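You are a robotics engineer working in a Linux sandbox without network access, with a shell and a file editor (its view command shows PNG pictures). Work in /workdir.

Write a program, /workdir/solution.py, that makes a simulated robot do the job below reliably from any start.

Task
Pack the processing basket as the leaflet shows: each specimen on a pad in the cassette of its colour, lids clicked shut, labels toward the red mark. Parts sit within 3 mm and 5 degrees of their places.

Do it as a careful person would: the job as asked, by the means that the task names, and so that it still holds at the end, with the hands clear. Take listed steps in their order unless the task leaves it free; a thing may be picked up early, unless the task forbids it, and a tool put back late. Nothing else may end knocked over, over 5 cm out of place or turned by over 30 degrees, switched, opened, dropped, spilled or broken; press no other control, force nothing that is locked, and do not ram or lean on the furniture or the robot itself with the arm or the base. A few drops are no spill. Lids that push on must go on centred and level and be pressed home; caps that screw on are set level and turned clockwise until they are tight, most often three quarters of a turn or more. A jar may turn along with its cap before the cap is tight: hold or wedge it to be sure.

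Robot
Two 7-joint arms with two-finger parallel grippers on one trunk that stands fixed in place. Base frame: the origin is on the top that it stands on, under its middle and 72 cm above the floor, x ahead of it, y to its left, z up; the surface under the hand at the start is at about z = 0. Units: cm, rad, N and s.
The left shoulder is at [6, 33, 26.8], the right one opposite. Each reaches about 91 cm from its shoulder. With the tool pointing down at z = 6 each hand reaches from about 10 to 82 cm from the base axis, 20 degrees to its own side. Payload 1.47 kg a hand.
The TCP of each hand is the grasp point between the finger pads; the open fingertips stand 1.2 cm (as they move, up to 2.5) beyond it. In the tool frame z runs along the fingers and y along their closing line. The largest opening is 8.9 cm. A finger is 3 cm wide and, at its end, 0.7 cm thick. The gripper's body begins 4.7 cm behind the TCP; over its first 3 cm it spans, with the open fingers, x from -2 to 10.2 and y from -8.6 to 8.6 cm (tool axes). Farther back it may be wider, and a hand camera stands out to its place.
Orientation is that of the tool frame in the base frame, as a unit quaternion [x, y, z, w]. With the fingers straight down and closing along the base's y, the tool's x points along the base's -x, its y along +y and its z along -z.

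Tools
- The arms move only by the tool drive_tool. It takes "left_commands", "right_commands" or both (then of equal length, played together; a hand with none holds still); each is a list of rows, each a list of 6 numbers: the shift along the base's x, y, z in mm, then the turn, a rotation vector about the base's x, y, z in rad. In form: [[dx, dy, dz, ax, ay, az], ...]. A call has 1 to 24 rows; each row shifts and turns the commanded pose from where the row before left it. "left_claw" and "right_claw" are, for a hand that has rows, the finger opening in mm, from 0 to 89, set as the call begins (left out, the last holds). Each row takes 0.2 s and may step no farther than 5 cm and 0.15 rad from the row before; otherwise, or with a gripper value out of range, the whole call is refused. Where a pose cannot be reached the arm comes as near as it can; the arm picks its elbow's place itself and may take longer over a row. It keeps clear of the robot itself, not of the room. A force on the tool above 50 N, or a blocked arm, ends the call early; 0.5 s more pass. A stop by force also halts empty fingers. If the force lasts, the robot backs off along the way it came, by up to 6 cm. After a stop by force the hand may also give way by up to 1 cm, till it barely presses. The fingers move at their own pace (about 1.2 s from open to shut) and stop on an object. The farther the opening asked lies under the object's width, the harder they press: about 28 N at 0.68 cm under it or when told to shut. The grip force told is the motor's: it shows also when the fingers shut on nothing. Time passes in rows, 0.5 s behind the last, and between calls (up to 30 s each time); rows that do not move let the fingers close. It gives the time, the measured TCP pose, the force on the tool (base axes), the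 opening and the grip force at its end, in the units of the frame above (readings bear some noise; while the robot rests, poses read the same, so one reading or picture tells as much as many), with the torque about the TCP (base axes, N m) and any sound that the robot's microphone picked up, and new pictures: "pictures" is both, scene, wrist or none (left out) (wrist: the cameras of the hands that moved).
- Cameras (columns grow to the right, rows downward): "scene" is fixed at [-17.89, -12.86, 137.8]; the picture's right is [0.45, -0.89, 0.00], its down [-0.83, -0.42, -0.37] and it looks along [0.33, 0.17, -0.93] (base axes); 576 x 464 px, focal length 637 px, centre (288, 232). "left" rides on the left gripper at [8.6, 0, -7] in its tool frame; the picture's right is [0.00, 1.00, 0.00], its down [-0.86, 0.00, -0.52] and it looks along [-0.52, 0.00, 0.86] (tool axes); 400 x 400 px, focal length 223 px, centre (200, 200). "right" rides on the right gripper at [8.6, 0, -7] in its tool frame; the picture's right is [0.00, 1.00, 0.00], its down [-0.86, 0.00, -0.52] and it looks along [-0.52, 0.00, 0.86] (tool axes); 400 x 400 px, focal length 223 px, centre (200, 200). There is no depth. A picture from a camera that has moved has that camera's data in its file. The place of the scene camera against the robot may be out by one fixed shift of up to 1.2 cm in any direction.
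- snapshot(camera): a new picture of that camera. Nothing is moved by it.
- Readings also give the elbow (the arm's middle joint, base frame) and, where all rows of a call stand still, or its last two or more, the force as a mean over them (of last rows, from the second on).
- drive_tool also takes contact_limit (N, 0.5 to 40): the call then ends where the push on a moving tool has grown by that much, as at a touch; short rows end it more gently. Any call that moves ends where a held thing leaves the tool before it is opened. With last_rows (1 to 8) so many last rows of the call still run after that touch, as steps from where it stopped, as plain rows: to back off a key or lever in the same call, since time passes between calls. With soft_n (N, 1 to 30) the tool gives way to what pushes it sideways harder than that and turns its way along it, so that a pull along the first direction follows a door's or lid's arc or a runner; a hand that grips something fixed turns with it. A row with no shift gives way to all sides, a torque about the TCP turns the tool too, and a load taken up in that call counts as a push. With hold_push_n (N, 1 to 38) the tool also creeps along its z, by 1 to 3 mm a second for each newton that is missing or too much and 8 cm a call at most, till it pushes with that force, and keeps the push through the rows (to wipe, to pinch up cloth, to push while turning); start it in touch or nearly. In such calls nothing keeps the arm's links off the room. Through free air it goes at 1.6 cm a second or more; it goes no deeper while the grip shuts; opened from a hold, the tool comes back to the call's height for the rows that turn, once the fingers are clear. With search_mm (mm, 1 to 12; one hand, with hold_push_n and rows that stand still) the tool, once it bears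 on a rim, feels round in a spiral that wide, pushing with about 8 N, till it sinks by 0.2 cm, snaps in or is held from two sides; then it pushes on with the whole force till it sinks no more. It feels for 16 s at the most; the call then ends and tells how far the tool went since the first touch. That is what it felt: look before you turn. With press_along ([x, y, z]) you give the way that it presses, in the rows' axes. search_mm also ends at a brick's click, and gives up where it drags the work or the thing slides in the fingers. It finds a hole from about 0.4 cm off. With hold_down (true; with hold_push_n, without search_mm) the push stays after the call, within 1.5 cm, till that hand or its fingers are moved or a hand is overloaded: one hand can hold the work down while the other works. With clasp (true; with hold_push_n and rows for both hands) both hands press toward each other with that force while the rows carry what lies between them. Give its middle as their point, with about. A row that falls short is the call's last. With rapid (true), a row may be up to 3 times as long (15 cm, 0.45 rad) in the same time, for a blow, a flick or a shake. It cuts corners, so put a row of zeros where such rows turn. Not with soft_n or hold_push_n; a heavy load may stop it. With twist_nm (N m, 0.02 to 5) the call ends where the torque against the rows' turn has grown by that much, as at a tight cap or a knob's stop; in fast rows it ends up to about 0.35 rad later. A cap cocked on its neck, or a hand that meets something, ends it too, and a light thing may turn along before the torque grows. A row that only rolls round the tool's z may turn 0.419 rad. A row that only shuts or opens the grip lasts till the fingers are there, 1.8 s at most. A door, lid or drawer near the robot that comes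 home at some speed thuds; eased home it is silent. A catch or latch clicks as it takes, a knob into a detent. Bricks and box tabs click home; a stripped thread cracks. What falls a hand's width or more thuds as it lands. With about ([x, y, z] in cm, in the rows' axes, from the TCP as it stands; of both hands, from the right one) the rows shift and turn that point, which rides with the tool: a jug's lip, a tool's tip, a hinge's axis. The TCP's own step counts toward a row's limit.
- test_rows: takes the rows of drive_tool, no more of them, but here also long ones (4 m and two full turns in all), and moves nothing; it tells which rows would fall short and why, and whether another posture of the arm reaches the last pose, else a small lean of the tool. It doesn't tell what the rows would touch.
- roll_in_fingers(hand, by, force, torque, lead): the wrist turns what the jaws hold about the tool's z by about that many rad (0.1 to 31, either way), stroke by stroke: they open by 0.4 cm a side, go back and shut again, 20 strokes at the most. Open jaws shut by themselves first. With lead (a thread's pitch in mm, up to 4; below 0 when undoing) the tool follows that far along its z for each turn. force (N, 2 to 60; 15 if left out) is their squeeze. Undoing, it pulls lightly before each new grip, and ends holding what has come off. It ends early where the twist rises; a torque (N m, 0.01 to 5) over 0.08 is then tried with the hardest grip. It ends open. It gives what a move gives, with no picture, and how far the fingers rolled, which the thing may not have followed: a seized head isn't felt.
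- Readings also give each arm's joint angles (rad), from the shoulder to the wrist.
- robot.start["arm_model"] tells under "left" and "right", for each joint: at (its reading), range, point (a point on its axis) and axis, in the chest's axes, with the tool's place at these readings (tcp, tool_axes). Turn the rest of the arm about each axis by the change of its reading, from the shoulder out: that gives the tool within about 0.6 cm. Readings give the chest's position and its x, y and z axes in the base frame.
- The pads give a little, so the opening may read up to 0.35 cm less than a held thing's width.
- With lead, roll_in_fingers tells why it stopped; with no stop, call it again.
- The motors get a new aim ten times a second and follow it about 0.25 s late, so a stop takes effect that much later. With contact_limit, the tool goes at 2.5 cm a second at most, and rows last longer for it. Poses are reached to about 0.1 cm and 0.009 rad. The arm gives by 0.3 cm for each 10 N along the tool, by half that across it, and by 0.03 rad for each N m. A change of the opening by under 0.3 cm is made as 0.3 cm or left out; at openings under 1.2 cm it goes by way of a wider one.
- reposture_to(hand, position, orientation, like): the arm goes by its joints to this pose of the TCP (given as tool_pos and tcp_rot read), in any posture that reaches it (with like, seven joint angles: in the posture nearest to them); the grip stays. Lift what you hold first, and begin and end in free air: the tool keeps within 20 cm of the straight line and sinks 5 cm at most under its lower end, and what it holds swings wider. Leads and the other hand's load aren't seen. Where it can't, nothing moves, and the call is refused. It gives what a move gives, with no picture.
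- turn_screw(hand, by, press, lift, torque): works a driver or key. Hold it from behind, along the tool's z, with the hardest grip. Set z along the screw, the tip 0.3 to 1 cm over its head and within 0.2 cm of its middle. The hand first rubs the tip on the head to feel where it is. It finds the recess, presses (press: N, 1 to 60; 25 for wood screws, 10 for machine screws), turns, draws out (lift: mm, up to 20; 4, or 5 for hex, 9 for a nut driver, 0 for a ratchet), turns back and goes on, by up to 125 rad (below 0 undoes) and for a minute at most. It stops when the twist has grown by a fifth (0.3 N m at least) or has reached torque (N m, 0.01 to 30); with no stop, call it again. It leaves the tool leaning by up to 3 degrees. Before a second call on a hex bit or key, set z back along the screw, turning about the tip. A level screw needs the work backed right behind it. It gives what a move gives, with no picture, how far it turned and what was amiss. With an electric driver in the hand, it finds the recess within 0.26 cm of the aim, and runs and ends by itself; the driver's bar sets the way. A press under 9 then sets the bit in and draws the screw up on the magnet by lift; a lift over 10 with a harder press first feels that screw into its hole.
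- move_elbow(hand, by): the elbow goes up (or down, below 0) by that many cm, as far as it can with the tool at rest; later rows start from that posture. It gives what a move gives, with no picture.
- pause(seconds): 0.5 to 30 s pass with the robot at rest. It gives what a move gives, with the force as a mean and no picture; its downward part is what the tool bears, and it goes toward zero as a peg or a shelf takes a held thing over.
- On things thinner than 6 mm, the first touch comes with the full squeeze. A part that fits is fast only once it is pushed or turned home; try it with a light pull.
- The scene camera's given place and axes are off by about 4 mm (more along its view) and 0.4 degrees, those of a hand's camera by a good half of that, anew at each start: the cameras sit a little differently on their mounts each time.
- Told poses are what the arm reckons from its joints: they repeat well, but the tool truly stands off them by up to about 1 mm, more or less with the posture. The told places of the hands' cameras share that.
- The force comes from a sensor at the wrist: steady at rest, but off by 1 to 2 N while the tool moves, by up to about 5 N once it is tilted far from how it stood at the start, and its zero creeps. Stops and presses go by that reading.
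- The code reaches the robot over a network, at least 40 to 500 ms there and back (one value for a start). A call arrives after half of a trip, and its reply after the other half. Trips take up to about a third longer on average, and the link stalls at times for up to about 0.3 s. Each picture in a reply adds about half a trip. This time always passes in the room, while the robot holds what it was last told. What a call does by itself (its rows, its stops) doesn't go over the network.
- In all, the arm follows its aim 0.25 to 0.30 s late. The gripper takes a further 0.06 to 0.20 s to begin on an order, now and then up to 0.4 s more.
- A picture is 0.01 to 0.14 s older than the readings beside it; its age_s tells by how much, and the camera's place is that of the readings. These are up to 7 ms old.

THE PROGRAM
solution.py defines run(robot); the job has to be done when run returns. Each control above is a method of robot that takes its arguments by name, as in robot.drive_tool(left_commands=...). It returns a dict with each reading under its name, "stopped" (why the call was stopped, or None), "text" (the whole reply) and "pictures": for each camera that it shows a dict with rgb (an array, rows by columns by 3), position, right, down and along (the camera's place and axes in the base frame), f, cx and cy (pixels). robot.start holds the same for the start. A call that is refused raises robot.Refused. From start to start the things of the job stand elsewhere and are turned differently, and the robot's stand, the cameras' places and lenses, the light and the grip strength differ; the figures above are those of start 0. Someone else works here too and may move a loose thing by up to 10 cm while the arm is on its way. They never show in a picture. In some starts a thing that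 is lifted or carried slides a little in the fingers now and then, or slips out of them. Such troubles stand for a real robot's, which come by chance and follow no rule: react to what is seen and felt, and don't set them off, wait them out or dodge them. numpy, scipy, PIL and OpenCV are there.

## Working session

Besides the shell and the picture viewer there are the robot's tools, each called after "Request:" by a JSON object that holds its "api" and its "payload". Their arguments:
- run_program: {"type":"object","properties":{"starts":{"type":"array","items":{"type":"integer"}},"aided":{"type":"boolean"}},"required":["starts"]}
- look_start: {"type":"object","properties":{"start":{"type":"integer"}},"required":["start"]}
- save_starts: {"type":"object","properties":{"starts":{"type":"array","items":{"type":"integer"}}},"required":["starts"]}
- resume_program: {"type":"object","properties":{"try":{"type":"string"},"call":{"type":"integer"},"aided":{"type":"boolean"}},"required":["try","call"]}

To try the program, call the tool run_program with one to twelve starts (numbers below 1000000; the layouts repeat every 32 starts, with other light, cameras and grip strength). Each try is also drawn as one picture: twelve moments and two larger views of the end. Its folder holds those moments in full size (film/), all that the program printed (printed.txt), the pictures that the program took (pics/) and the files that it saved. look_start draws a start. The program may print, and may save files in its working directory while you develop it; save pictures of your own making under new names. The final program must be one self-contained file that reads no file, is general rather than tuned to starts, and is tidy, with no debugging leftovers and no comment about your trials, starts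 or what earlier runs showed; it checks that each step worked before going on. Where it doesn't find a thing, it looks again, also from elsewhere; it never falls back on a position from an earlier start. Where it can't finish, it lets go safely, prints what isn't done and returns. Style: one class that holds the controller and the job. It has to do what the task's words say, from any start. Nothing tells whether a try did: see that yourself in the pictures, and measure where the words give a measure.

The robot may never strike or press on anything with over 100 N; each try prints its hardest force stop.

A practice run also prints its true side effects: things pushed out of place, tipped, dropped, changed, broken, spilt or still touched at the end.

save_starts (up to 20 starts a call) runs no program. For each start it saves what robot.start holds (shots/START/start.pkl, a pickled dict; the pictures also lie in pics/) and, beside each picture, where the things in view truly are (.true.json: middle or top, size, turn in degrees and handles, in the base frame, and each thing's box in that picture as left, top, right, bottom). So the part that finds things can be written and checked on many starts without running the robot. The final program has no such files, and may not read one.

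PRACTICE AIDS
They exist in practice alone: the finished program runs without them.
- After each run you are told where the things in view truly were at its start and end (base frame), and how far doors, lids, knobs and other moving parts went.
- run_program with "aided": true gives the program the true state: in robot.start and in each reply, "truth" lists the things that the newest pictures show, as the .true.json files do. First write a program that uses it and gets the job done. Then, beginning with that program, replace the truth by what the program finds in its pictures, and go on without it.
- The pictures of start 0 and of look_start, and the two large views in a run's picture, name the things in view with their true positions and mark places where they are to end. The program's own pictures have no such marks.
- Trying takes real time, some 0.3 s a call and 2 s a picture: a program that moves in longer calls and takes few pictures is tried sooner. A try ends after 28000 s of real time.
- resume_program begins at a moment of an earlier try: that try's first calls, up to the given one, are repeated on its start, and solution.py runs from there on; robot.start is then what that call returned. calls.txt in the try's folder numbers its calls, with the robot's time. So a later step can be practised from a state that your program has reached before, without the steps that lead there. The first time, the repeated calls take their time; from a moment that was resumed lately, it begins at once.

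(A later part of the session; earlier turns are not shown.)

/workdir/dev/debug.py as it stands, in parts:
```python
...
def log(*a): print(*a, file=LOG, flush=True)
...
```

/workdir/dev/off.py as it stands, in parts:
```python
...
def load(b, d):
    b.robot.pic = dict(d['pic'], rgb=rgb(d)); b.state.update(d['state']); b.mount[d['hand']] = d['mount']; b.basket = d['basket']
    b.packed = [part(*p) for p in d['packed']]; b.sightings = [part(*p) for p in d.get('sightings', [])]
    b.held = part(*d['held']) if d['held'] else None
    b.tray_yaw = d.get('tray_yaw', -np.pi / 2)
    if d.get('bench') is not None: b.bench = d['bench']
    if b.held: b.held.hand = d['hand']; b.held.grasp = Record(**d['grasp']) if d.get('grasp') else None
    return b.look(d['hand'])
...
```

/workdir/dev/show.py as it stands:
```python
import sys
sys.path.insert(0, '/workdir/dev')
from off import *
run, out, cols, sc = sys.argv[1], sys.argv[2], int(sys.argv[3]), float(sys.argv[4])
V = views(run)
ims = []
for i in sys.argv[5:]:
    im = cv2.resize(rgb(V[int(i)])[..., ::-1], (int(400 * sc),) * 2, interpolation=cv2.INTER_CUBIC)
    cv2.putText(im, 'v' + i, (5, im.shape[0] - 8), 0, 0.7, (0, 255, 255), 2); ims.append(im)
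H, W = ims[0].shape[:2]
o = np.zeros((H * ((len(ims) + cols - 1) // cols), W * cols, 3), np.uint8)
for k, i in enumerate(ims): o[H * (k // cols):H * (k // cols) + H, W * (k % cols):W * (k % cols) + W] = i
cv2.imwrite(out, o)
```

```bash
cd /workdir; grep -n -B4 -A12 -m1 REFUSED runs/017_start7/log.txt | cut -c1-230; echo; grep -n -B3 -A7 -m1 REFUSED runs/017_start22/log.txt | cut -c1-230;  grep -h REFUSED runs/017*/log.txt | sed 's/.*REFUSED//' | cut -c1-74 | sort | uniq -c; tail -5 runs/017_start7/calls.txt | cut -c1-300
```

```text
34-  hover #58 2:cassette left (0, 0) cost 0.0 [22.49 28.01 13.00 y-176.0 t0.0] [ 0.  -0.4  0.2  2.7 -3.  -0.8 -2.9] 28s
35-  v17 inspect 2:cassette True [21.85 28.08 0.40 y-89.5 t0.0] err [-0.15 -0.12 -0.05] yaw 0.5 tilt 0 (30/50)
36-  v18 both [21.85 28.12 0.49 y-89.5 t1.0] err [-0.14 -0.09  0.04] yaw 0.5 tilt 0 (100/100)
37-  #64 drive left t 128.7 [21.89, 28.05, 3.36] F [0.5, 0.1, 0.0] w 5.21 25.4 q [-0.2 -0.1  0.4  2.8 -3.1 -0.4 -2.9]   
38:  #66 REFUSED reposture_to it found no way there; nothing moved left [17.8  3.8 13. ] [ 1.7  0.1 -0.6  2.2 -3.  -0.8 -2.3] from [-0.1 -0.4  0.3  2.7 -3.  -0.8 -3.1]
39-  #67 REFUSED reposture_to it found no way there; nothing moved left [17.8  3.8 13. ] [ 1.7  0.1 -0.6  2.2 -3.  -0.8 -2.3] from [ 0.1 -0.1  0.7  2.5 -3.  -0.8 -2.6]
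40-  #67 REFUSED reposture_to it found no way there; nothing moved left [20.3  8.8 13. ] [ 2.4  0.1 -1.4  2.3 -3.  -0.8 -2.4] from [ 0.1 -0.1  0.7  2.5 -3.  -0.8 -2.6]
41-  #67 REFUSED reposture_to it found no way there; nothing moved left [20.3  3.1 13. ] [ 1.5  0.2 -0.5  2.1 -3.  -0.8 -2.4] from [ 0.1 -0.1  0.7  2.5 -3.  -0.8 -2.6]
42-  #67 REFUSED reposture_to it found no way there; nothing moved left [21.5  8.6 13. ] [ 2.1  0.1 -1.2  2.3 -3.  -0.8 -2.5] from [ 0.1 -0.1  0.7  2.5 -3.  -0.8 -2.6]
43-  #68 REFUSED reposture_to it found no way there; nothing moved left [21.5  8.6 13. ] [ 2.1  0.1 -1.2  2.3 -3.  -0.8 -2.5] from [-0.3 -0.1  1.2  2.4 -3.  -0.8 -2.5]
44-  #68 REFUSED reposture_to it found no way there; nothing moved left [22.7  2.5 13. ] [ 1.4  0.2 -0.4  2.1 -3.  -0.9 -2.4] from [-0.3 -0.1  1.2  2.4 -3.  -0.8 -2.5]
45-  #68 REFUSED reposture_to it found no way there; nothing moved left [21.3  5.9 13. ] [ 1.7  0.1 -0.6  2.2 -3.  -0.8 -2.4] from [-0.3 -0.1  1.2  2.4 -3.  -0.8 -2.5]
46-  #68 REFUSED reposture_to it found no way there; nothing moved left [20.6  7.7 13. ] [ 2.2  0.1 -1.2  2.3 -3.  -0.8 -2.4] from [-0.3 -0.1  1.2  2.4 -3.  -0.8 -2.5]
47-* SETBACK #68 v19 2:cassette the place of the cassette is out of reach
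48-  #68 REFUSED reposture_to it found no way there; nothing moved left [35.3  2.9 16. ] [ 1.   0.4 -0.3  1.7 -3.  -1.   3. ] from [-0.3 -0.1  1.2  2.4 -3.  -0.8 -2.5]
49-  #68 REFUSED reposture_to it found no way there; nothing moved left [27.5  5.  14.5] [ 1.3  0.2 -0.5  2.  -3.  -0.9  0.3] from [-0.3 -0.1  1.2  2.4 -3.  -0.8 -2.5]
50-  #68 REFUSED reposture_to it found no way there; nothing moved left [23.5  6.9 13.8] [ 1.6  0.1 -0.7  2.2 -3.  -0.8 -1. ] from [-0.3 -0.1  1.2  2.4 -3.  -0.8 -2.5]

52-  v23 inspect 3:pad True [19.23 -26.94 1.10 y-100.9 t0.0] err [0.03 0.06 0.  ] yaw 0.1 tilt 0 (44/44)
53-  v24 both [19.23 -26.94 1.04 y-100.8 t0.8] err [ 0.02  0.06 -0.06] yaw 0.2 tilt 0 (88/88)
54-  #95 drive right t 135.8 [19.3, -26.95, 3.62] F [-0.1, 0.2, 1.0] w 4.39 15.7 q [ 0.8 -0.1 -0.3  2.9  3.  -0.4 -2.4]   
55:  #98 REFUSED reposture_to it found no way there; nothing moved right [18.2 -3.  13. ] [ 0.7  0.2  0.5  2.2  3.  -0.8 -1.2] from [ 1.  -0.2 -0.5  2.5  3.  -0.8 -2.4]
56-  #98 REFUSED reposture_to it found no way there; nothing moved right [ 26.1 -13.7  13. ] [-0.6  0.1  1.5  2.3  3.  -0.8 -1.8] from [ 1.  -0.2 -0.5  2.5  3.  -0.8 -2.4]
57-  #99 REFUSED reposture_to it found no way there; nothing moved right [ 26.1 -13.7  13. ] [-0.6  0.1  1.5  2.3  3.  -0.8 -1.8] from [ 1.5 -0.1 -0.9  2.4  3.  -0.8 -2.1]
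58-  #99 REFUSED reposture_to it found no way there; nothing moved right [20.2 -4.5 13. ] [ 0.6  0.2  0.6  2.2  3.  -0.8 -1.2] from [ 1.5 -0.1 -0.9  2.4  3.  -0.8 -2.1]
59-  #99 REFUSED reposture_to it found no way there; nothing moved right [ 26.4 -12.8  13. ] [-0.4  0.1  1.3  2.3  3.  -0.8 -1.7] from [ 1.5 -0.1 -0.9  2.4  3.  -0.8 -2.1]
60-  #100 REFUSED reposture_to it found no way there; nothing moved right [ 26.4 -12.8  13. ] [-0.4  0.1  1.3  2.3  3.  -0.8 -1.7] from [ 1.9 -0.1 -1.3  2.4  3.  -0.8 -2. ]
61-  #100 REFUSED reposture_to it found no way there; nothing moved right [22.1 -6.1 13. ] [ 0.5  0.1  0.6  2.2  3.  -0.8 -1.3] from [ 1.9 -0.1 -1.3  2.4  3.  -0.8 -2. ]
62-  #100 REFUSED reposture_to it found no way there; nothing moved right [ 27.  -12.4  13. ] [-0.3  0.1  1.1  2.3  3.  -0.8 -1.7] from [ 1.9 -0.1 -1.3  2.4  3.  -0.8 -2. ]
      3  reposture_to it found no way there; nothing moved left [16.7 24.1 16. ] [
      4  reposture_to it found no way there; nothing moved left [17.7  3.8 13. ] [
     18  reposture_to it found no way there; nothing moved left [17.8  3.8 13. ] [
      3  reposture_to it found no way there; nothing moved left [17.8 25.  16. ] [
      2  reposture_to it found no way there; nothing moved left [17.9  3.8 13. ] [
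      1  reposture_to it found no way there; nothing moved left [19.1 33.5 13. ] [
      5  reposture_to it found no way there; nothing moved left [19.9  7.8 13. ] [
      2  reposture_to it found no way there; nothing moved left [20.2  3.1 13. ] [
      8  reposture_to it found no way there; nothing moved left [20.2  3.2 13. ] [
      1  reposture_to it found no way there; nothing moved left [20.2  8.9 13. ] [
      1  reposture_to it found no way there; nothing moved left [20.3  3.1 13. ] [
      1  reposture_to it found no way there; nothing moved left [20.3  3.2 13. ] [
      2  reposture_to it found no way there; nothing moved left [20.3  5.3 13. ] [
      1  reposture_to it found no way there; nothing moved left [20.3  8.8 13. ] [
      3  reposture_to it found no way there; nothing moved left [20.3  8.9 13. ] [
      3  reposture_to it found no way there; nothing moved left [20.3  9.  13. ] [
      1  reposture_to it found no way there; nothing moved left [20.4  7.8 13. ] [
      3  reposture_to it found no way there; nothing moved left [20.4  7.9 13. ] [
      2  reposture_to it found no way there; nothing moved left [20.4  8.9 13. ] [
      1  reposture_to it found no way there; nothing moved left [20.4  9.  13. ] [
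      2  reposture_to it found no way there; nothing moved left [20.5  7.8 13. ] [
      1  reposture_to it found no way there; nothing moved left [20.5  8.9 13. ] [
      1  reposture_to it found no way there; nothing moved left [20.6  7.7 13. ] [
      2  reposture_to it found no way there; nothing moved left [20.6  7.9 13. ] [
      1  reposture_to it found no way there; nothing moved left [20.6  8.  13. ] [
      1  reposture_to it found no way there; nothing moved left [20.7  2.8 13. ] [
      1  reposture_to it found no way there; nothing moved left [20.7  2.9 13. ] [
      2  reposture_to it found no way there; nothing moved left [20.7  7.9 13. ] [
      1  reposture_to it found no way there; nothing moved left [21.2  5.9 13. ] [
      4  reposture_to it found no way there; nothing moved left [21.2  6.  13. ] [
      2  reposture_to it found no way there; nothing moved left [21.3  5.9 13. ] [
      3  reposture_to it found no way there; nothing moved left [21.3  6.  13. ] [
      1  reposture_to it found no way there; nothing moved left [21.4  6.  13. ] [
      2  reposture_to it found no way there; nothing moved left [21.4  8.7 13. ] [
      1  reposture_to it found no way there; nothing moved left [21.5  6.  13. ] [
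      2  reposture_to it found no way there; nothing moved left [21.5  8.6 13. ] [
      8  reposture_to it found no way there; nothing moved left [21.5  8.7 13. ] [
      4  reposture_to it found no way there; nothing moved left [21.5  8.8 13. ] [
      4  reposture_to it found no way there; nothing moved left [21.6  8.7 13. ] [
      2  reposture_to it found no way there; nothing moved left [21.6  8.8 13. ] [
      2  reposture_to it found no way there; nothing moved left [21.7  8.7 13. ] [
      4  reposture_to it found no way there; nothing moved left [22.6  2.5 13. ] [
      3  reposture_to it found no way there; nothing moved left [22.6  2.6 13. ] [
      5  reposture_to it found no way there; nothing moved left [22.7  2.5 13. ] [
      3  reposture_to it found no way there; nothing moved left [23.4  7.  13.8] [
      1  reposture_to it found no way there; nothing moved left [23.4  7.1 13.8] [
      2  reposture_to it found no way there; nothing moved left [23.4  7.2 13.8] [
      3  reposture_to it found no way there; nothing moved left [23.4 29.4 15.4] [
      1  reposture_to it found no way there; nothing moved left [23.5  6.9 13.8] [
      2  reposture_to it found no way there; nothing moved left [23.5  7.1 13.8] [
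      1  reposture_to it found no way there; nothing moved left [23.5  7.2 13.8] [
      1  reposture_to it found no way there; nothing moved left [23.5 11.9 13. ] [
      1  reposture_to it found no way there; nothing moved left [23.6  7.1 13.8] [
      1  reposture_to it found no way there; nothing moved left [23.6 11.9 13. ] [
      1  reposture_to it found no way there; nothing moved left [23.7  7.1 13.8] [
      2  reposture_to it found no way there; nothing moved left [24.1 10.5 13. ] [
      2  reposture_to it found no way there; nothing moved left [24.1 10.5 13.1] [
      2  reposture_to it found no way there; nothing moved left [25.   8.5 13. ] [
      9  reposture_to it found no way there; nothing moved left [25.3 -1.6 13. ] [
      1  reposture_to it found no way there; nothing moved left [25.3 -1.7 13.1] [
      2  reposture_to it found no way there; nothing moved left [25.4 -1.6 13. ] [
      3  reposture_to it found no way there; nothing moved left [26.4  9.5 13.8] [
      1  reposture_to it found no way there; nothing moved left [26.4 11.7 13. ] [
      3  reposture_to it found no way there; nothing moved left [26.5  9.4 13.8] [
      1  reposture_to it found no way there; nothing moved left [26.5 11.9 13.1] [
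      1  reposture_to it found no way there; nothing moved left [26.6  9.3 13.8] [
      2  reposture_to it found no way there; nothing moved left [26.6  9.5 13.8] [
      1  reposture_to it found no way there; nothing moved left [26.6  9.6 13.8] [
      1  reposture_to it found no way there; nothing moved left [26.7  9.5 13.8] [
      8  reposture_to it found no way there; nothing moved left [26.8  0.8 13. ] [
      1  reposture_to it found no way there; nothing moved left [26.8  0.9 13. ] [
      1  reposture_to it found no way there; nothing moved left [26.8  9.5 13.8] [
      3  reposture_to it found no way there; nothing moved left [26.9  0.9 13. ] [
      1  reposture_to it found no way there; nothing moved left [27.2 11.6 13. ] [
      1  reposture_to it found no way there; nothing moved left [27.2 11.7 13. ] [
      1  reposture_to it found no way there; nothing moved left [27.2 12.2 13. ] [
      1  reposture_to it found no way there; nothing moved left [27.2 12.3 13. ] [
      1  reposture_to it found no way there; nothing moved left [27.3 11.5 13. ] [
      1  reposture_to it found no way there; nothing moved left [27.3 11.5 13.1] [
      2  reposture_to it found no way there; nothing moved left [27.3 11.6 13. ] [
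      1  reposture_to it found no way there; nothing moved left [27.3 11.6 13.1] [
      1  reposture_to it found no way there; nothing moved left [27.3 12.1 13. ] [
      1  reposture_to it found no way there; nothing moved left [27.3 12.1 13.1] [
      2  reposture_to it found no way there; nothing moved left [27.3 12.2 13. ] [
      1  reposture_to it found no way there; nothing moved left [27.3 12.3 13.1] [
      4  reposture_to it found no way there; nothing moved left [27.4  5.1 14.5] [
      2  reposture_to it found no way there; nothing moved left [27.4  5.2 14.5] [
      1  reposture_to it found no way there; nothing moved left [27.4 11.3 13. ] [
      1  reposture_to it found no way there; nothing moved left [27.4 11.6 13. ] [
      1  reposture_to it found no way there; nothing moved left [27.4 12.  13. ] [
      1  reposture_to it found no way there; nothing moved left [27.4 12.3 13. ] [
      1  reposture_to it found no way there; nothing moved left [27.5  5.  14.5] [
      3  reposture_to it found no way there; nothing moved left [27.5  5.1 14.5] [
      1  reposture_to it found no way there; nothing moved left [27.5  5.2 14.5] [
      1  reposture_to it found no way there; nothing moved left [27.5 11.5 13.1] [
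      2  reposture_to it found no way there; nothing moved left [27.5 11.7 13.1] [
      1  reposture_to it found no way there; nothing moved left [27.5 12.2 13.1] [
      1  reposture_to it found no way there; nothing moved left [27.5 12.3 13. ] [
      1  reposture_to it found no way there; nothing moved left [27.5 12.3 13.1] [
      1  reposture_to it found no way there; nothing moved left [27.6  3.1 13. ] [
      2  reposture_to it found no way there; nothing moved left [27.6  3.2 13. ] [
      1  reposture_to it found no way there; nothing moved left [27.6  5.1 14.5] [
      1  reposture_to it found no way there; nothing moved left [27.6  8.6 13. ] [
      1  reposture_to it found no way there; nothing moved left [27.6 -0.6 13. ] [
      8  reposture_to it found no way there; nothing moved left [27.6 -0.7 13. ] [
      1  reposture_to it found no way there; nothing moved left [27.7  3.1 13. ] [
      8  reposture_to it found no way there; nothing moved left [27.7  3.2 13. ] [
      2  reposture_to it found no way there; nothing moved left [27.7  8.6 13. ] [
      4  reposture_to it found no way there; nothing moved left [27.7  8.7 13. ] [
      3  reposture_to it found no way there; nothing moved left [27.7 -0.7 13. ] [
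      1  reposture_to it found no way there; nothing moved left [27.8  8.5 13. ] [
      2  reposture_to it found no way there; nothing moved left [27.8  8.7 13. ] [
      1  reposture_to it found no way there; nothing moved left [27.8  8.7 13.1] [
      2  reposture_to it found no way there; nothing moved left [27.8  9.9 13. ] [
      1  reposture_to it found no way there; nothing moved left [27.9  8.6 13.1] [
      2  reposture_to it found no way there; nothing moved left [27.9  9.8 13. ] [
      3  reposture_to it found no way there; nothing moved left [27.9  9.9 13. ] [
      1  reposture_to it found no way there; nothing moved left [28.   9.7 13. ] [
      1  reposture_to it found no way there; nothing moved left [28.   9.9 13. ] [
      1  reposture_to it found no way there; nothing moved left [28.  10.  13.1] [
      1  reposture_to it found no way there; nothing moved left [28. 10. 13.] [ 1.
      1  reposture_to it found no way there; nothing moved left [28.1  9.9 13. ] [
      4  reposture_to it found no way there; nothing moved left [28.4 11.5 13. ] [
      2  reposture_to it found no way there; nothing moved left [28.4 11.5 13.1] [
      4  reposture_to it found no way there; nothing moved left [28.4 11.6 13. ] [
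      8  reposture_to it found no way there; nothing moved left [28.5  5.5 13. ] [
      4  reposture_to it found no way there; nothing moved left [28.5  5.6 13. ] [
      2  reposture_to it found no way there; nothing moved left [28.5 11.5 13. ] [
      4  reposture_to it found no way there; nothing moved left [28.5 11.5 13.1] [
      4  reposture_to it found no way there; nothing moved left [28.5 11.6 13. ] [
< truncated lines 161-1068 >
...no way there; nothing moved right [12.4 -5.1 13. ] 
      3  reposture_to it found no way there; nothing moved right [12.5 -5.1 13. ] 
      1  reposture_to it found no way there; nothing moved right [13.9 -5.8 13. ] 
      1  reposture_to it found no way there; nothing moved right [14.4 -5.8 13. ] 
      1  reposture_to it found no way there; nothing moved right [14.5 -5.7 13. ] 
      3  reposture_to it found no way there; nothing moved right [14.8 -5.9 13. ] 
      1  reposture_to it found no way there; nothing moved right [15.   2.8 13. ] 
      1  reposture_to it found no way there; nothing moved right [15.1 -6.1 13. ] 
      1  reposture_to it found no way there; nothing moved right [15.2 -5.8 13. ] 
      1  reposture_to it found no way there; nothing moved right [15.6 -6.  13. ] 
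      1  reposture_to it found no way there; nothing moved right [15.7 -5.8 13. ] 
      1  reposture_to it found no way there; nothing moved right [16.1 -6.8 13. ] 
      1  reposture_to it found no way there; nothing moved right [16.9 -6.3 13. ] 
      1  reposture_to it found no way there; nothing moved right [17.  -7.2 13. ] 
      2  reposture_to it found no way there; nothing moved right [17.2 -6.7 13. ] 
      2  reposture_to it found no way there; nothing moved right [17.3 -6.7 13. ] 
      1  reposture_to it found no way there; nothing moved right [17.4  2.  13. ] 
      2  reposture_to it found no way there; nothing moved right [17.4 -7.1 13. ] 
      1  reposture_to it found no way there; nothing moved right [17.6 -7.4 13. ] 
      1  reposture_to it found no way there; nothing moved right [17.7 -7.4 13. ] 
      1  reposture_to it found no way there; nothing moved right [18.  -6.4 13. ] 
     11  reposture_to it found no way there; nothing moved right [18.2 -2.9 13. ] 
      1  reposture_to it found no way there; nothing moved right [18.2 -3.  13. ] 
      1  reposture_to it found no way there; nothing moved right [18.3 -3.  13. ] 
      1  reposture_to it found no way there; nothing moved right [18.3 -7.5 13. ] 
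      1  reposture_to it found no way there; nothing moved right [18.8 -7.5 13. ] 
      1  reposture_to it found no way there; nothing moved right [18.9 -2.7 13.8] 
      1  reposture_to it found no way there; nothing moved right [18.9 -7.6 13. ] 
      1  reposture_to it found no way there; nothing moved right [19.5 -3.2 13.1] 
      1  reposture_to it found no way there; nothing moved right [19.6 -7.5 13. ] 
      1  reposture_to it found no way there; nothing moved right [19.7 -7.5 13. ] 
      1  reposture_to it found no way there; nothing moved right [19.8  1.2 13. ] 
      1  reposture_to it found no way there; nothing moved right [19.9  1.2 13. ] 
      1  reposture_to it found no way there; nothing moved right [20.  -7.8 13. ] 
      2  reposture_to it found no way there; nothing moved right [20.1 -4.4 13. ] 
      7  reposture_to it found no way there; nothing moved right [20.1 -4.5 13. ] 
      3  reposture_to it found no way there; nothing moved right [20.2 -4.5 13. ] 
      1  reposture_to it found no way there; nothing moved right [20.2 -6.1 13.1] 
      1  reposture_to it found no way there; nothing moved right [20.5 -3.7 13.1] 
      1  reposture_to it found no way there; nothing moved right [20.6 -3.7 13.1] 
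      1  reposture_to it found no way there; nothing moved right [20.6 -6.3 13.1] 
      1  reposture_to it found no way there; nothing moved right [20.6 -6.4 13.1] 
      2  reposture_to it found no way there; nothing moved right [20.8 -6.3 13.1] 
      1  reposture_to it found no way there; nothing moved right [21.1 -6.5 13.1] 
      1  reposture_to it found no way there; nothing moved right [21.6 -6.6 13.1] 
      1  reposture_to it found no way there; nothing moved right [21.7 -4.  13.1] 
      2  reposture_to it found no way there; nothing moved right [22.  -8.3 13. ] 
      3  reposture_to it found no way there; nothing moved right [22. -6. 13.] [ 0
     16  reposture_to it found no way there; nothing moved right [22.1 -6.  13. ] 
      4  reposture_to it found no way there; nothing moved right [22.1 -6.1 13. ] 
      1  reposture_to it found no way there; nothing moved right [22.2 -6.1 13. ] 
      1  reposture_to it found no way there; nothing moved right [22.3  0.4 13. ] 
      1  reposture_to it found no way there; nothing moved right [22.3 -4.9 13.8] 
      1  reposture_to it found no way there; nothing moved right [22.6 -4.5 13.8] 
      1  reposture_to it found no way there; nothing moved right [22.7 -4.4 13.1] 
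      2  reposture_to it found no way there; nothing moved right [24.  -7.5 13. ] 
      9  reposture_to it found no way there; nothing moved right [24.  -7.6 13. ] 
      1  reposture_to it found no way there; nothing moved right [24.1 -6.6 13.8] 
      1  reposture_to it found no way there; nothing moved right [24.1 -7.6 13. ] 
      1  reposture_to it found no way there; nothing moved right [24.3 -1.7 14.5] 
      1  reposture_to it found no way there; nothing moved right [24.4 -8.1 13. ] 
      1  reposture_to it found no way there; nothing moved right [24.6 -0.4 13. ] 
      1  reposture_to it found no way there; nothing moved right [25.1 -9.  13. ] 
      1  reposture_to it found no way there; nothing moved right [25.7 -7.1 13.8] 
      2  reposture_to it found no way there; nothing moved right [25.9 -9.1 13. ] 
      1  reposture_to it found no way there; nothing moved right [26.  -9.1 13. ] 
      9  reposture_to it found no way there; nothing moved right [26.  -9.2 13. ] 
      1  reposture_to it found no way there; nothing moved right [26.6 -3.5 14.5] 
      1  reposture_to it found no way there; nothing moved right [26.6 -7.3 13.8] 
      8  reposture_to it found no way there; nothing moved right [26.8  3.7 13. ] 
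      1  reposture_to it found no way there; nothing moved right [26.8  3.8 13. ] 
      1  reposture_to it found no way there; nothing moved right [26.9  3.6 13. ] 
      1  reposture_to it found no way there; nothing moved right [26.9  3.6 13.1] 
      1  reposture_to it found no way there; nothing moved right [26.9  3.7 13. ] 
      5  reposture_to it found no way there; nothing moved right [27.1  0.6 13. ] 
      1  reposture_to it found no way there; nothing moved right [27.1  0.6 13.1] 
      5  reposture_to it found no way there; nothing moved right [27.1  0.7 13. ] 
      1  reposture_to it found no way there; nothing moved right [27.2  0.7 13.9] 
      1  reposture_to it found no way there; nothing moved right [27.2  0.8 13.9] 
      1  reposture_to it found no way there; nothing moved right [27.2 -9.1 13.8] 
      1  reposture_to it found no way there; nothing moved right [27.3  0.6 13.9] 
      5  reposture_to it found no way there; nothing moved right [27.3  0.7 13.9] 
      2  reposture_to it found no way there; nothing moved right [27.3  0.8 13.9] 
      1  reposture_to it found no way there; nothing moved right [27.4  1.2 13. ] 
      6  reposture_to it found no way there; nothing moved right [27.4  1.3 13. ] 
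      6  reposture_to it found no way there; nothing moved right [27.4 -1.8 13. ] 
      1  reposture_to it found no way there; nothing moved right [27.4 -1.9 13.1] 
      2  reposture_to it found no way there; nothing moved right [27.5  1.2 13. ] 
      1  reposture_to it found no way there; nothing moved right [27.5  1.2 13.1] 
      2  reposture_to it found no way there; nothing moved right [27.5  1.3 13. ] 
      3  reposture_to it found no way there; nothing moved right [27.5 -1.8 13. ] 
      1  reposture_to it found no way there; nothing moved right [27.5 -1.9 13. ] 
      4  reposture_to it found no way there; nothing moved right [27.6 -1.7 13.9] 
      6  reposture_to it found no way there; nothing moved right [27.6 -1.8 13.9] 
      1  reposture_to it found no way there; nothing moved right [27.8 -4.2 13.1] 
     15  reposture_to it found no way there; nothing moved right [27.8 -4.3 13. ] 
      3  reposture_to it found no way there; nothing moved right [27.8 -4.3 13.1] 
      2  reposture_to it found no way there; nothing moved right [27.8 -4.4 13. ] 
      1  reposture_to it found no way there; nothing moved right [27.8 -4.4 13.1] 
      7  reposture_to it found no way there; nothing moved right [27.9 -4.2 13.9] 
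     11  reposture_to it found no way there; nothing moved right [27.9 -4.3 13.9] 
      2  reposture_to it found no way there; nothing moved right [27.9 -4.4 13.9] 
      1  reposture_to it found no way there; nothing moved right [27.9 -4.8 14.6] 
      1  reposture_to it found no way there; nothing moved right [28.  -1.1 13. ] 
     11  reposture_to it found no way there; nothing moved right [28.1 -1.1 13. ] 
     12  reposture_to it found no way there; nothing moved right [28.1 -1.2 13. ] 
      1  reposture_to it found no way there; nothing moved right [28.1 -6.7 13.1] 
      9  reposture_to it found no way there; nothing moved right [28.1 -6.8 13. ] 
      1  reposture_to it found no way there; nothing moved right [28.2 -6.7 13.9] 
      1  reposture_to it found no way there; nothing moved right [28.2 -6.8 13. ] 
      9  reposture_to it found no way there; nothing moved right [28.2 -6.8 13.9] 
      6  reposture_to it found no way there; nothing moved right [28.4 -9.2 13. ] 
      6  reposture_to it found no way there; nothing moved right [28.4 -9.3 13. ] 
      2  reposture_to it found no way there; nothing moved right [28.5 -8.2 13. ] 
      1  reposture_to it found no way there; nothing moved right [28.5 -8.4 13. ] 
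      1  reposture_to it found no way there; nothing moved right [28.5 -8.7 13. ] 
      2  reposture_to it found no way there; nothing moved right [28.5 -9.2 13.1] 
      4  reposture_to it found no way there; nothing moved right [28.5 -9.2 13.9] 
      8  reposture_to it found no way there; nothing moved right [28.5 -9.3 13. ] 
      7  reposture_to it found no way there; nothing moved right [28.5 -9.3 13.9] 
      1  reposture_to it found no way there; nothing moved right [28.5 -9.4 13. ] 
      1  reposture_to it found no way there; nothing moved right [28.5 -9.6 13.1] 
      1  reposture_to it found no way there; nothing moved right [28.6 -7.  13. ] 
      1  reposture_to it found no way there; nothing moved right [28.6 -7.1 13.1] 
      3  reposture_to it found no way there; nothing moved right [28.6 -8.2 13. ] 
      3  reposture_to it found no way there; nothing moved right [28.6 -8.3 13. ] 
      3  reposture_to it found no way there; nothing moved right [28.6 -8.3 13.1] 
      2  reposture_to it found no way there; nothing moved right [28.6 -8.4 13.1] 
      1  reposture_to it found no way there; nothing moved right [28.6 -8.5 13.1] 
      1  reposture_to it found no way there; nothing moved right [28.6 -8.6 13.1] 
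      1  reposture_to it found no way there; nothing moved right [28.6 -8.7 13. ] 
      1  reposture_to it found no way there; nothing moved right [28.6 -9.4 13. ] 
      1  reposture_to it found no way there; nothing moved right [28.6 -9.5 13. ] 
      1  reposture_to it found no way there; nothing moved right [28.6 -9.6 13. ] 
      2  reposture_to it found no way there; nothing moved right [28.6 -9.6 13.1] 
      1  reposture_to it found no way there; nothing moved right [28.6 -9.7 13.1] 
      4  reposture_to it found no way there; nothing moved right [28.7 -3.5 13. ] 
      8  reposture_to it found no way there; nothing moved right [28.7 -3.6 13. ] 
      1  reposture_to it found no way there; nothing moved right [28.7 -5.7 13. ] 
      1  reposture_to it found no way there; nothing moved right [28.7 -7.  13. ] 
      1  reposture_to it found no way there; nothing moved right [28.7 -7.  13.1] 
      2  reposture_to it found no way there; nothing moved right [28.7 -7.1 13. ] 
      1  reposture_to it found no way there; nothing moved right [28.7 -7.1 13.1] 
      1  reposture_to it found no way there; nothing moved right [28.7 -7.2 13.1] 
      1  reposture_to it found no way there; nothing moved right [28.7 -7.3 13.1] 
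      1  reposture_to it found no way there; nothing moved right [28.7 -7.5 13. ] 
      5  reposture_to it found no way there; nothing moved right [28.7 -8.3 13. ] 
      1  reposture_to it found no way there; nothing moved right [28.7 -8.4 13. ] 
      1  reposture_to it found no way there; nothing moved right [28.7 -9.5 13. ] 
      2  reposture_to it found no way there; nothing moved right [28.7 -9.6 13. ] 
      1  reposture_to it found no way there; nothing moved right [28.8 -5.8 13. ] 
      1  reposture_to it found no way there; nothing moved right [28.8 -5.8 13.1] 
      1  reposture_to it found no way there; nothing moved right [28.8 -5.9 13. ] 
      1  reposture_to it found no way there; nothing moved right [28.8 -6.3 13.1] 
      1  reposture_to it found no way there; nothing moved right [28.8 -7.  13. ] 
      1  reposture_to it found no way there; nothing moved right [28.8 -7.1 13. ] 
      1  reposture_to it found no way there; nothing moved right [28.9 -5.7 13. ] 
      1  reposture_to it found no way there; nothing moved right [28.9 -5.8 13. ] 
      1  reposture_to it found no way there; nothing moved right [28.9 -5.8 13.1] 
      1  reposture_to it found no way there; nothing moved right [28.9 -6.  13.1] 
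      1  reposture_to it found no way there; nothing moved right [28.9 -6.1 13.1] 
      1  reposture_to it found no way there; nothing moved right [29.  -5.8 13. ] 
      1  reposture_to it found no way there; nothing moved right [29.  -5.9 13. ] 
      1  reposture_to it found no way there; nothing moved right [29.3 -5.9 13. ] 
      1  reposture_to it found no way there; nothing moved right [29.3 -5.9 13.1] 
      9  reposture_to it found no way there; nothing moved right [29.3 -6.  13. ] 
      1  reposture_to it found no way there; nothing moved right [29.3 -6.1 13. ] 
      1  reposture_to it found no way there; nothing moved right [31.5 -7.2 14.5] 
      1  reposture_to it found no way there; nothing moved right [32.  -9.1 14.5] 
      1  reposture_to it found no way there; nothing moved right [32.  -9.2 14.5] 
      1  reposture_to it found no way there; nothing moved right [32.  -9.6 14.5] 
      2  reposture_to it found no way there; nothing moved right [32.1 -9.1 14.5] 
      3  reposture_to it found no way there; nothing moved right [32.1 -9.2 14.5] 
      1  reposture_to it found no way there; nothing moved right [32.1 -9.3 14.5] 
      1  reposture_to it found no way there; nothing moved right [32.1 -9.4 14.5] 
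      2  reposture_to it found no way there; nothing moved right [32.2 -9.2 14.5] 
      1  reposture_to it found no way there; nothing moved right [32.7 -8.3 14.5] 
      1  reposture_to it found no way there; nothing moved right [33.3 -9.5 14.5] 
     68  reposture_to it found no way there; nothing moved right [35.3 -2.9 16. ] 
289 600.9 s reposture_to
290 603.2 s reposture_to
291 605.2 s reposture_to
292 607.4 s reposture_to
293 609.3 s reposture_to
```

```bash
cd /workdir; python3 - <<'EOF'
import re,glob,collections,pickle,numpy as np
C=collections.Counter()
for f in glob.glob('runs/017*/log.txt'):
    for l in open(f):
        if 'REFUSED' in l:
            a=[np.array(x.split(),float) for x in re.findall(r'\[([^\]]*)\]',l)]
            C[(a[1][5]<0,a[2][5]<0)]+=1
print(C)
s=pickle.load(open('shots/7/start.pkl','rb')); print(s['arm_model']['left']['range'])
EOF
head -24 runs/017_start21/log.txt | cut -c1-170; echo; grep -A40 "== 18:cover" runs/017_start25/log.txt | cut -c1-330 | tail -22; echo; grep -v REFUSED runs/017_start9/log.txt | grep -A22 "== 4:pad" | cut -c1-200
```

```text
Counter({(np.True_, np.True_): 2448, (np.False_, np.False_): 2})
[[-3.05433, 3.05433], [-2.02458, 2.05949], [-3.05433, 3.05433], [-0.05236, 3.15905], [-3.05433, 3.05433], [-1.65806, 3.10669], [-3.05433, 3.05433]]
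  v0 detect pad teal 60 []
  v0 detect cassette yellow 60 ['[40.10 29.88 0.40 y84.0 t0.0]']
  v0 detect cassette blue 60 ['[29.71 30.57 0.40 y84.0 t0.0]']
  v0 detect cassette orange 60 ['[28.31 21.06 0.40 y84.0 t0.0]']
  v1 detect basket None 30 ['[38.29 13.35 -0.45 y82.8 t0.1]', '[39.57 23.52 -0.48 y82.8 t0.1]']
  v2 basket True [38.03 13.13 -0.34 y82.8 t0.0] err [ 5.93 21.23 -0.39] yaw -74.2 tilt 0 (201/209)
  v3 basket True [38.25 13.29 -0.35 y82.7 t0.0] err [ 6.15 21.39 -0.4 ] yaw -74.3 tilt 0 (212/216)
  v4 basket True [38.10 13.52 -0.34 y82.8 t0.1] err [ 6.   21.62 -0.39] yaw -74.2 tilt 0 (204/209)
  v5 basket True [37.87 13.35 -0.34 y82.7 t0.0] err [ 5.77 21.45 -0.39] yaw -74.3 tilt 0 (211/216)
  mount right True [-0.05  0.37 -0.23] [ 1.32 -0.82 -0.35] [38.06 13.32 0.00 y82.8 t0.0] err [ 5.96 21.42 -0.05] yaw -74.2 tilt 0
  v6 basket True [38.06 13.34 0.03 y82.8 t0.1] err [ 5.96 21.44 -0.02] yaw -74.2 tilt 0 (200/209)
  v7 basket True [38.08 13.32 -0.01 y82.8 t0.0] err [ 5.98 21.41 -0.06] yaw -74.2 tilt 0 (211/216)
  v8 basket True [38.08 13.35 -0.01 y82.8 t0.0] err [ 5.98 21.45 -0.06] yaw -74.2 tilt 0 (201/209)
  v9 basket True [38.07 13.33 -0.01 y82.8 t0.1] err [ 5.96 21.43 -0.06] yaw -74.2 tilt 0 (210/216)
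  mount right True [-0.06  0.37 -0.23] [ 1.36 -0.78 -0.3 ] [38.07 13.33 0.00 y82.8 t0.0] err [ 5.97 21.43 -0.05] yaw -74.2 tilt 0
  v10 basket True [38.06 13.33 -0.01 y82.8 t0.1] err [ 5.96 21.42 -0.06] yaw -74.2 tilt 0 (200/209)
  v11 basket True [38.05 13.32 -0.03 y82.8 t0.0] err [ 5.95 21.41 -0.08] yaw -74.2 tilt 0 (211/216)
  v12 basket True [38.08 13.31 -0.01 y82.8 t0.0] err [ 5.98 21.41 -0.06] yaw -74.2 tilt 0 (202/209)
  v13 basket True [38.08 13.33 0.00 y82.8 t0.1] err [ 5.97 21.42 -0.05] yaw -74.2 tilt 0 (210/216)
  mount right True [-0.06  0.38 -0.25] [ 1.59 -0.7  -0.22] [38.07 13.32 0.00 y82.8 t0.0] err [ 5.97 21.42 -0.05] yaw -74.2 tilt 0
  v14 basket True [38.07 13.33 0.04 y82.8 t0.1] err [ 5.97 21.42 -0.01] yaw -74.2 tilt 0 (201/209)
  v15 basket True [38.09 13.36 0.00 y82.8 t0.0] err [ 5.99 21.46 -0.05] yaw -74.2 tilt 0 (212/216)
  v16 basket True [38.05 13.35 -0.00 y82.8 t0.0] err [ 5.95 21.45 -0.05] yaw -74.2 tilt 0 (202/209)
  v17 basket True [38.04 13.32 0.03 y82.7 t0.1] err [ 5.94 21.42 -0.02] yaw -74.3 tilt 0 (209/216)

*   hover #869 18:cover left (0, 0) cost 3.6 [73.58 13.30 14.01 y13.2 t11.6] [ 0.3  0.8 -0.   1.2 -0.1  1.  -2.6] 21s
  v183 inspect 18:cover True [75.04 13.67 0.40 y13.0 t0.0] err [-0.06  0.07 -0.  ] yaw -0.0 tilt 0 (210/210)
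  v184 both [75.05 13.67 0.49 y13.0 t0.2] err [-0.05  0.07  0.09] yaw -0.0 tilt 0 (366/366)
  #875 drive left t 1437.5 [75.43, 13.78, 4.13] F [-0.3, 0.0, -0.8] w 1.4 23.1 q [ 0.3  1.  -0.   1.2 -0.1  0.8 -2.5]   
  #889 drive left t 1464.0 [75.45, 13.9, 4.12] F [0.7, 0.0, -0.8] w 1.4 23.6 q [ 0.3  1.  -0.   1.2 -0.1  0.8 -2.5]  stopped in row 8 (left hand): TOUCH 
  #890 drive left t 1465.0 [75.45, 13.91, 4.12] F [0.1, 0.2, -0.6] w 2.04 0.1 q [ 0.3  1.  -0.   1.2 -0.1  0.8 -2.5]   
*   set aside #891 18:cover [75.07 13.80 0.39 y13.1 t0.3]
  #893 drive left t 1475.1 [73.49, 13.45, 14.01] F [0.4, 0.3, -0.9] w 2.72 0.0 q [ 0.3  0.8  0.   1.2 -0.1  1.  -2.5]   
  hover #895 18:cover left (0, 0) cost 0.0 [75.04 13.85 13.02 y13.1 t0.3] [ 0.3  1.2  0.1  0.4 -0.   1.5 -2.6] 20s
  v189 inspect 18:cover True [75.06 13.83 0.40 y13.1 t0.0] err [-0.04  0.13 -0.  ] yaw 0.1 tilt 0 (201/201)
  v190 both [75.06 13.82 0.48 y13.1 t0.1] err [-0.04  0.12  0.08] yaw 0.1 tilt 0 (350/350)
  #901 drive left t 1486.9 [75.08, 13.85, 4.09] F [-0.3, -0.1, -0.3] w 1.4 18.2 q [ 0.3  1.2  0.   0.7 -0.   1.2 -2.6]   
  #903 drive left t 1489.8 [74.9, 13.85, 13.29] F [-0.5, 0.3, -1.2] w 1.4 18.7 q [ 0.3  1.2  0.   0.5 -0.   1.5 -2.6]   t: 1489.8
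left_tool_pos: [74.9, 13.85, 13.29]
left_tcp_rot: [-0.114, 0.993, -0.002, 0.0]
left_force: [-0.5, 0.3, -1.2]
left_moment: [-0.05, -0.07, -0.01]
left_width: 1.4
left_finger_force: 18.7
left_j
* SETBACK #903 v191 18:cover the left hand was stopped on its way
* calls 921 refused 0 views 199 real 3368

== 4:pad teal #165 t=266.0 real=553
  #166 drive right t 267.9 [12.72, -7.56, 13.06] F [0.3, 0.1, -0.1] w 5.41 0.1 q [ 1.2 -0.6  0.1  2.9  0.1  0.9  1.5]   
*   hover #173 4:pad right (0, -1) cost 4.6 [20.33 -33.32 14.00 y169.1 t11.5] [ 0.5 -0.3 -0.5  2.6  3.  -1.  -2.8] 25s
  v40 inspect 4:pad True [17.27 -32.70 1.10 y-101.9 t0.0] err [-0.03  0.    0.  ] yaw 0.1 tilt 0 (44/44)
  v41 both [17.27 -32.70 1.03 y-101.9 t0.2] err [-0.03 -0.   -0.07] yaw 0.1 tilt 0 (85/88)
  #180 drive right t 291.1 [18.39, -33.01, 3.7] F [-0.1, 0.3, 0.4] w 4.39 16.5 q [ 1.6 -0.3 -1.5  2.8  2.7 -0.6 -2.4]   
  #187 drive right t 305.2 [18.37, -33.01, 3.67] F [0.0, 0.2, 0.1] w 4.39 15.6 q [ 1.6 -0.3 -1.5  2.8  2.7 -0.6 -2.4]  stopped in row 8 (right hand): TOUCH 
  #188 drive right t 306.2 [18.37, -33.01, 3.67] F [0.1, 0.2, 0.1] w 5.13 0.0 q [ 1.6 -0.3 -1.5  2.8  2.7 -0.6 -2.4]   
*   set aside #189 4:pad [17.24 -32.77 1.07 y-101.8 t0.3]
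  #191 drive right t 310.6 [20.47, -33.45, 14.04] F [0.1, 0.4, -0.1] w 5.41 0.1 q [ 1.2 -0.6 -1.   2.7  2.7 -1.  -2.3]   
*   hover #193 4:pad right (0, -1) cost 4.6 [20.41 -33.49 13.99 y168.2 t11.4] [ 0.5 -0.3 -0.5  2.7  3.  -1.  -2.8] 8s
  v42 inspect 4:pad True [17.21 -32.77 1.10 y-102.1 t0.0] err [-0.09 -0.07  0.  ] yaw -0.1 tilt 0 (44/44)
  v43 both [17.19 -32.75 1.01 y-102.2 t0.3] err [-0.1  -0.05 -0.09] yaw -0.2 tilt 0 (78/88)
  #200 drive right t 322.5 [18.27, -32.97, 3.73] F [0.0, 0.2, 0.1] w 4.39 16.5 q [ 1.6 -0.3 -1.5  2.8  2.7 -0.6 -2.3]   
  #207 drive right t 336.5 [18.2, -33.05, 3.73] F [-0.1, 0.2, 0.0] w 4.39 16.8 q [ 1.6 -0.3 -1.5  2.8  2.7 -0.6 -2.4]  stopped in row 7 (right hand): TOUCH 
  #208 drive right t 337.8 [18.2, -33.05, 3.72] F [0.0, 0.2, 0.0] w 5.13 0.2 q [ 1.6 -0.3 -1.5  2.8  2.7 -0.6 -2.4]   
*   set aside #209 4:pad [17.13 -32.82 1.10 y-102.4 t0.0]
  #211 drive right t 342.2 [20.24, -33.53, 13.99] F [-0.1, 0.1, 0.1] w 5.41 0.1 q [ 1.2 -0.6 -1.   2.7  2.7 -1.1 -2.3]   
*   hover #213 4:pad right (0, -1) cost 4.6 [20.32 -33.51 14.00 y167.6 t11.5] [ 0.5 -0.3 -0.5  2.6  3.  -1.  -2.8] 7s
  v44 inspect 4:pad True [16.99 -32.81 1.10 y-101.8 t0.0] err [-0.11 -0.01  0.  ] yaw 0.2 tilt 0 (44/44)
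  v45 both [16.98 -32.81 1.03 y-101.8 t0.1] err [-0.12 -0.01 -0.07] yaw 0.2 tilt 0 (85/88)
  #220 drive right t 354.4 [18.08, -33.04, 3.74] F [0.0, 0.1, 0.5] w 4.39 16.1 q [ 1.6 -0.3 -1.5  2.8  2.7 -0.6 -2.4]   
  #227 drive right t 368.6 [18.06, -33.16, 3.72] F [0.3, 0.1, 0.6] w 4.39 16.2 q [ 1.6 -0.3 -1.5  2.8  2.7 -0.6 -2.4]  stopped in row 7 (right hand): TOUCH 
```

```bash
cd /workdir; grep "detect basket" runs/017_start21/log.txt | cut -c1-170 | head -14; python3 dev/show.py 017_start21 /tmp/a.png 4 0.9 0 1 $(grep "detect basket" runs/017_start21/log.txt | sed -n '2,7p' | sed 's/ *v\([0-9]*\).*/\1/'); grep "^\*" runs/017_start25/log.txt | cut -c1-170 | head -50
```

```text
  v1 detect basket None 30 ['[38.29 13.35 -0.45 y82.8 t0.1]', '[39.57 23.52 -0.48 y82.8 t0.1]']
  v34 detect basket None 30 ['[32.85 8.32 -0.31 y-8.1 t2.2]', '[38.13 13.23 -0.06 y82.7 t0.3]', '[43.21 8.86 0.00 y-7.2 t0.5]']
  v83 detect basket None 30 []
  v84 detect basket None 30 []
  v85 detect basket None 30 []
  v86 detect basket None 30 []
  v87 detect basket None 30 []
  v88 detect basket None 30 []
  v89 detect basket None 30 ['[38.15 13.35 -0.04 y82.8 t0.1]', '[43.03 8.18 -0.27 y-6.4 t1.1]', '[32.85 8.50 -0.27 y-8.3 t3.2]']
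  v138 detect basket None 30 ['[32.84 8.33 -0.24 y-8.1 t2.0]', '[43.20 8.86 -0.01 y-7.2 t0.2]', '[38.12 13.24 -0.05 y82.7 t0.2]']
  v187 detect basket None 30 ['[40.04 23.29 -0.49 y82.0 t2.9]']
  v192 detect basket None 30 []
  v193 detect basket None 30 []
  v194 detect basket None 30 []
*   hover #27 1:cassette left (1, 1) cost 7.3 [78.18 14.93 16.00 y-168.9 t34.4] [ 0.4  0.7 -0.1  1.5 -0.4  0.5  0.8] 24s
*   v16 examine 1:cassette [47.44 20.67 13.42 y164.1 t32.6] -> False err [-19.92  -2.05  12.84] yaw -28.9 tilt 0 44s
* SETBACK #121 v36 3:pad the pad left the fingers
*   v37 examine 3:pad [39.56 14.85 11.56 y-107.3 t0.2] -> [38.45 14.85 0.81 y-104.2 t14.9] err [-0.    0.06  0.1 ] yaw -1.2 tilt 13 8s
*   hover #128 3:pad left (0, 0) cost 3.6 [40.19 15.99 13.60 y-12.7 t6.9] [ 0.6 -0.2 -0.2  2.5  0.1  0.8 -3. ] 9s
*   set aside #144 3:pad [41.29 38.81 0.01 y145.2 t0.1]
* SETBACK #267 v66 7:lid the lid left the fingers
*   v67 examine 7:lid [52.75 14.76 10.52 y-128.6 t0.8] -> [48.75 7.72 0.46 y-135.9 t9.7] err [-0.07  0.07 -0.04] yaw 0.1 tilt 10 13s
*   hover #274 7:lid left (1, 0) cost 5.1 [49.02 6.74 13.41 y44.1 t4.6] [ 0.5  0.3  0.   2.   0.   1.  -1.8] 13s
*   v72 examine 7:lid [41.19 1.76 12.64 y45.8 t4.1] -> [41.30 2.06 0.76 y-157.2 t13.3] err [ 0.06 -0.02  0.15] yaw -1.2 tilt 13 9s
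*   hover #293 7:lid left (1, 0) cost 5.1 [42.78 2.23 13.23 y22.8 t2.6] [ 0.7  0.2  0.   2.1  0.   0.9 -2.1] 11s
*   set aside #309 7:lid [45.20 4.12 -0.01 y-79.5 t0.2]
*   close_on failed #320 7:lid (120/120)
*   close_on failed #330 7:lid (120/120)
*   hover #333 7:lid left (0, 1) cost 4.0 [43.65 3.33 13.00 y10.3 t0.0] [ 0.6  0.2  0.1  2.2 -0.   0.8 -2.3] 10s
*   set aside #349 7:lid [45.17 4.16 0.01 y-169.5 t0.1]
* SETBACK #401 v91 8:lid the lid left the fingers
*   v92 examine 8:lid [49.20 17.34 8.38 y-112.9 t0.3] -> [48.51 16.63 3.52 y-107.3 t0.0] err [-3.99 -8.27  0.32] yaw 5.7 tilt 0 16s
*   close_on failed #448 9:tier (347/422)
*   close_on failed #456 9:tier (347/422)
*   hover #459 9:tier left (0, 1) cost 4.0 [70.51 8.66 13.00 y-76.9 t0.0] [ 0.4  0.9 -0.   1.   0.   1.3  2.1] 13s
*   hover #462 9:tier left (0, 1) cost 5.0 [72.57 2.57 14.75 y13.1 t20.1] [ 0.5  0.8  0.   1.2 -0.3  0.9 -2.3] 15s
*   set aside #486 9:tier [77.34 3.66 0.44 y13.0 t0.2]
*   hover #489 9:tier left (0, 0) cost 4.0 [74.20 2.90 14.75 y13.0 t20.1] [ 0.5  0.9  0.   1.  -0.3  1.  -2.3] 14s
*   set aside #512 9:tier [77.29 3.61 1.25 y13.0 t0.1]
*   hover #515 9:tier left (0, 0) cost 4.0 [74.46 2.93 14.74 y13.0 t20.0] [ 0.5  0.9  0.   1.  -0.3  1.  -2.3] 15s
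*   v121 examine 9:tier [48.07 46.22 13.60 y-162.8 t20.5] -> [49.66 47.80 0.00 y-163.3 t0.0] err [-0.04  0.    0.  ] yaw -0.3 tilt 0 12s
*   lower 9:tier True 26 [0.04 0.12 0.1 ]
*   hover #583 10:cassette left (1, 1) cost 6.5 [80.57 25.87 14.75 y10.3 t20.1] [ 0.1  0.8  0.   1.2 -0.1  0.8 -2.8] 24s
*   set aside #601 10:cassette [53.71 41.52 1.38 y-79.6 t0.1]
*   press #638 10:cassette False
*   hover #842 18:cover left (0, 0) cost 3.6 [73.62 13.38 13.97 y13.0 t11.1] [ 0.3  0.8 -0.   1.2 -0.1  1.  -2.6] 22s
*   set aside #865 18:cover [75.09 13.67 0.39 y13.2 t0.2]
*   hover #869 18:cover left (0, 0) cost 3.6 [73.58 13.30 14.01 y13.2 t11.6] [ 0.3  0.8 -0.   1.2 -0.1  1.  -2.6] 21s
*   set aside #891 18:cover [75.07 13.80 0.39 y13.1 t0.3]
* SETBACK #903 v191 18:cover the left hand was stopped on its way
* calls 921 refused 0 views 199 real 3368
```

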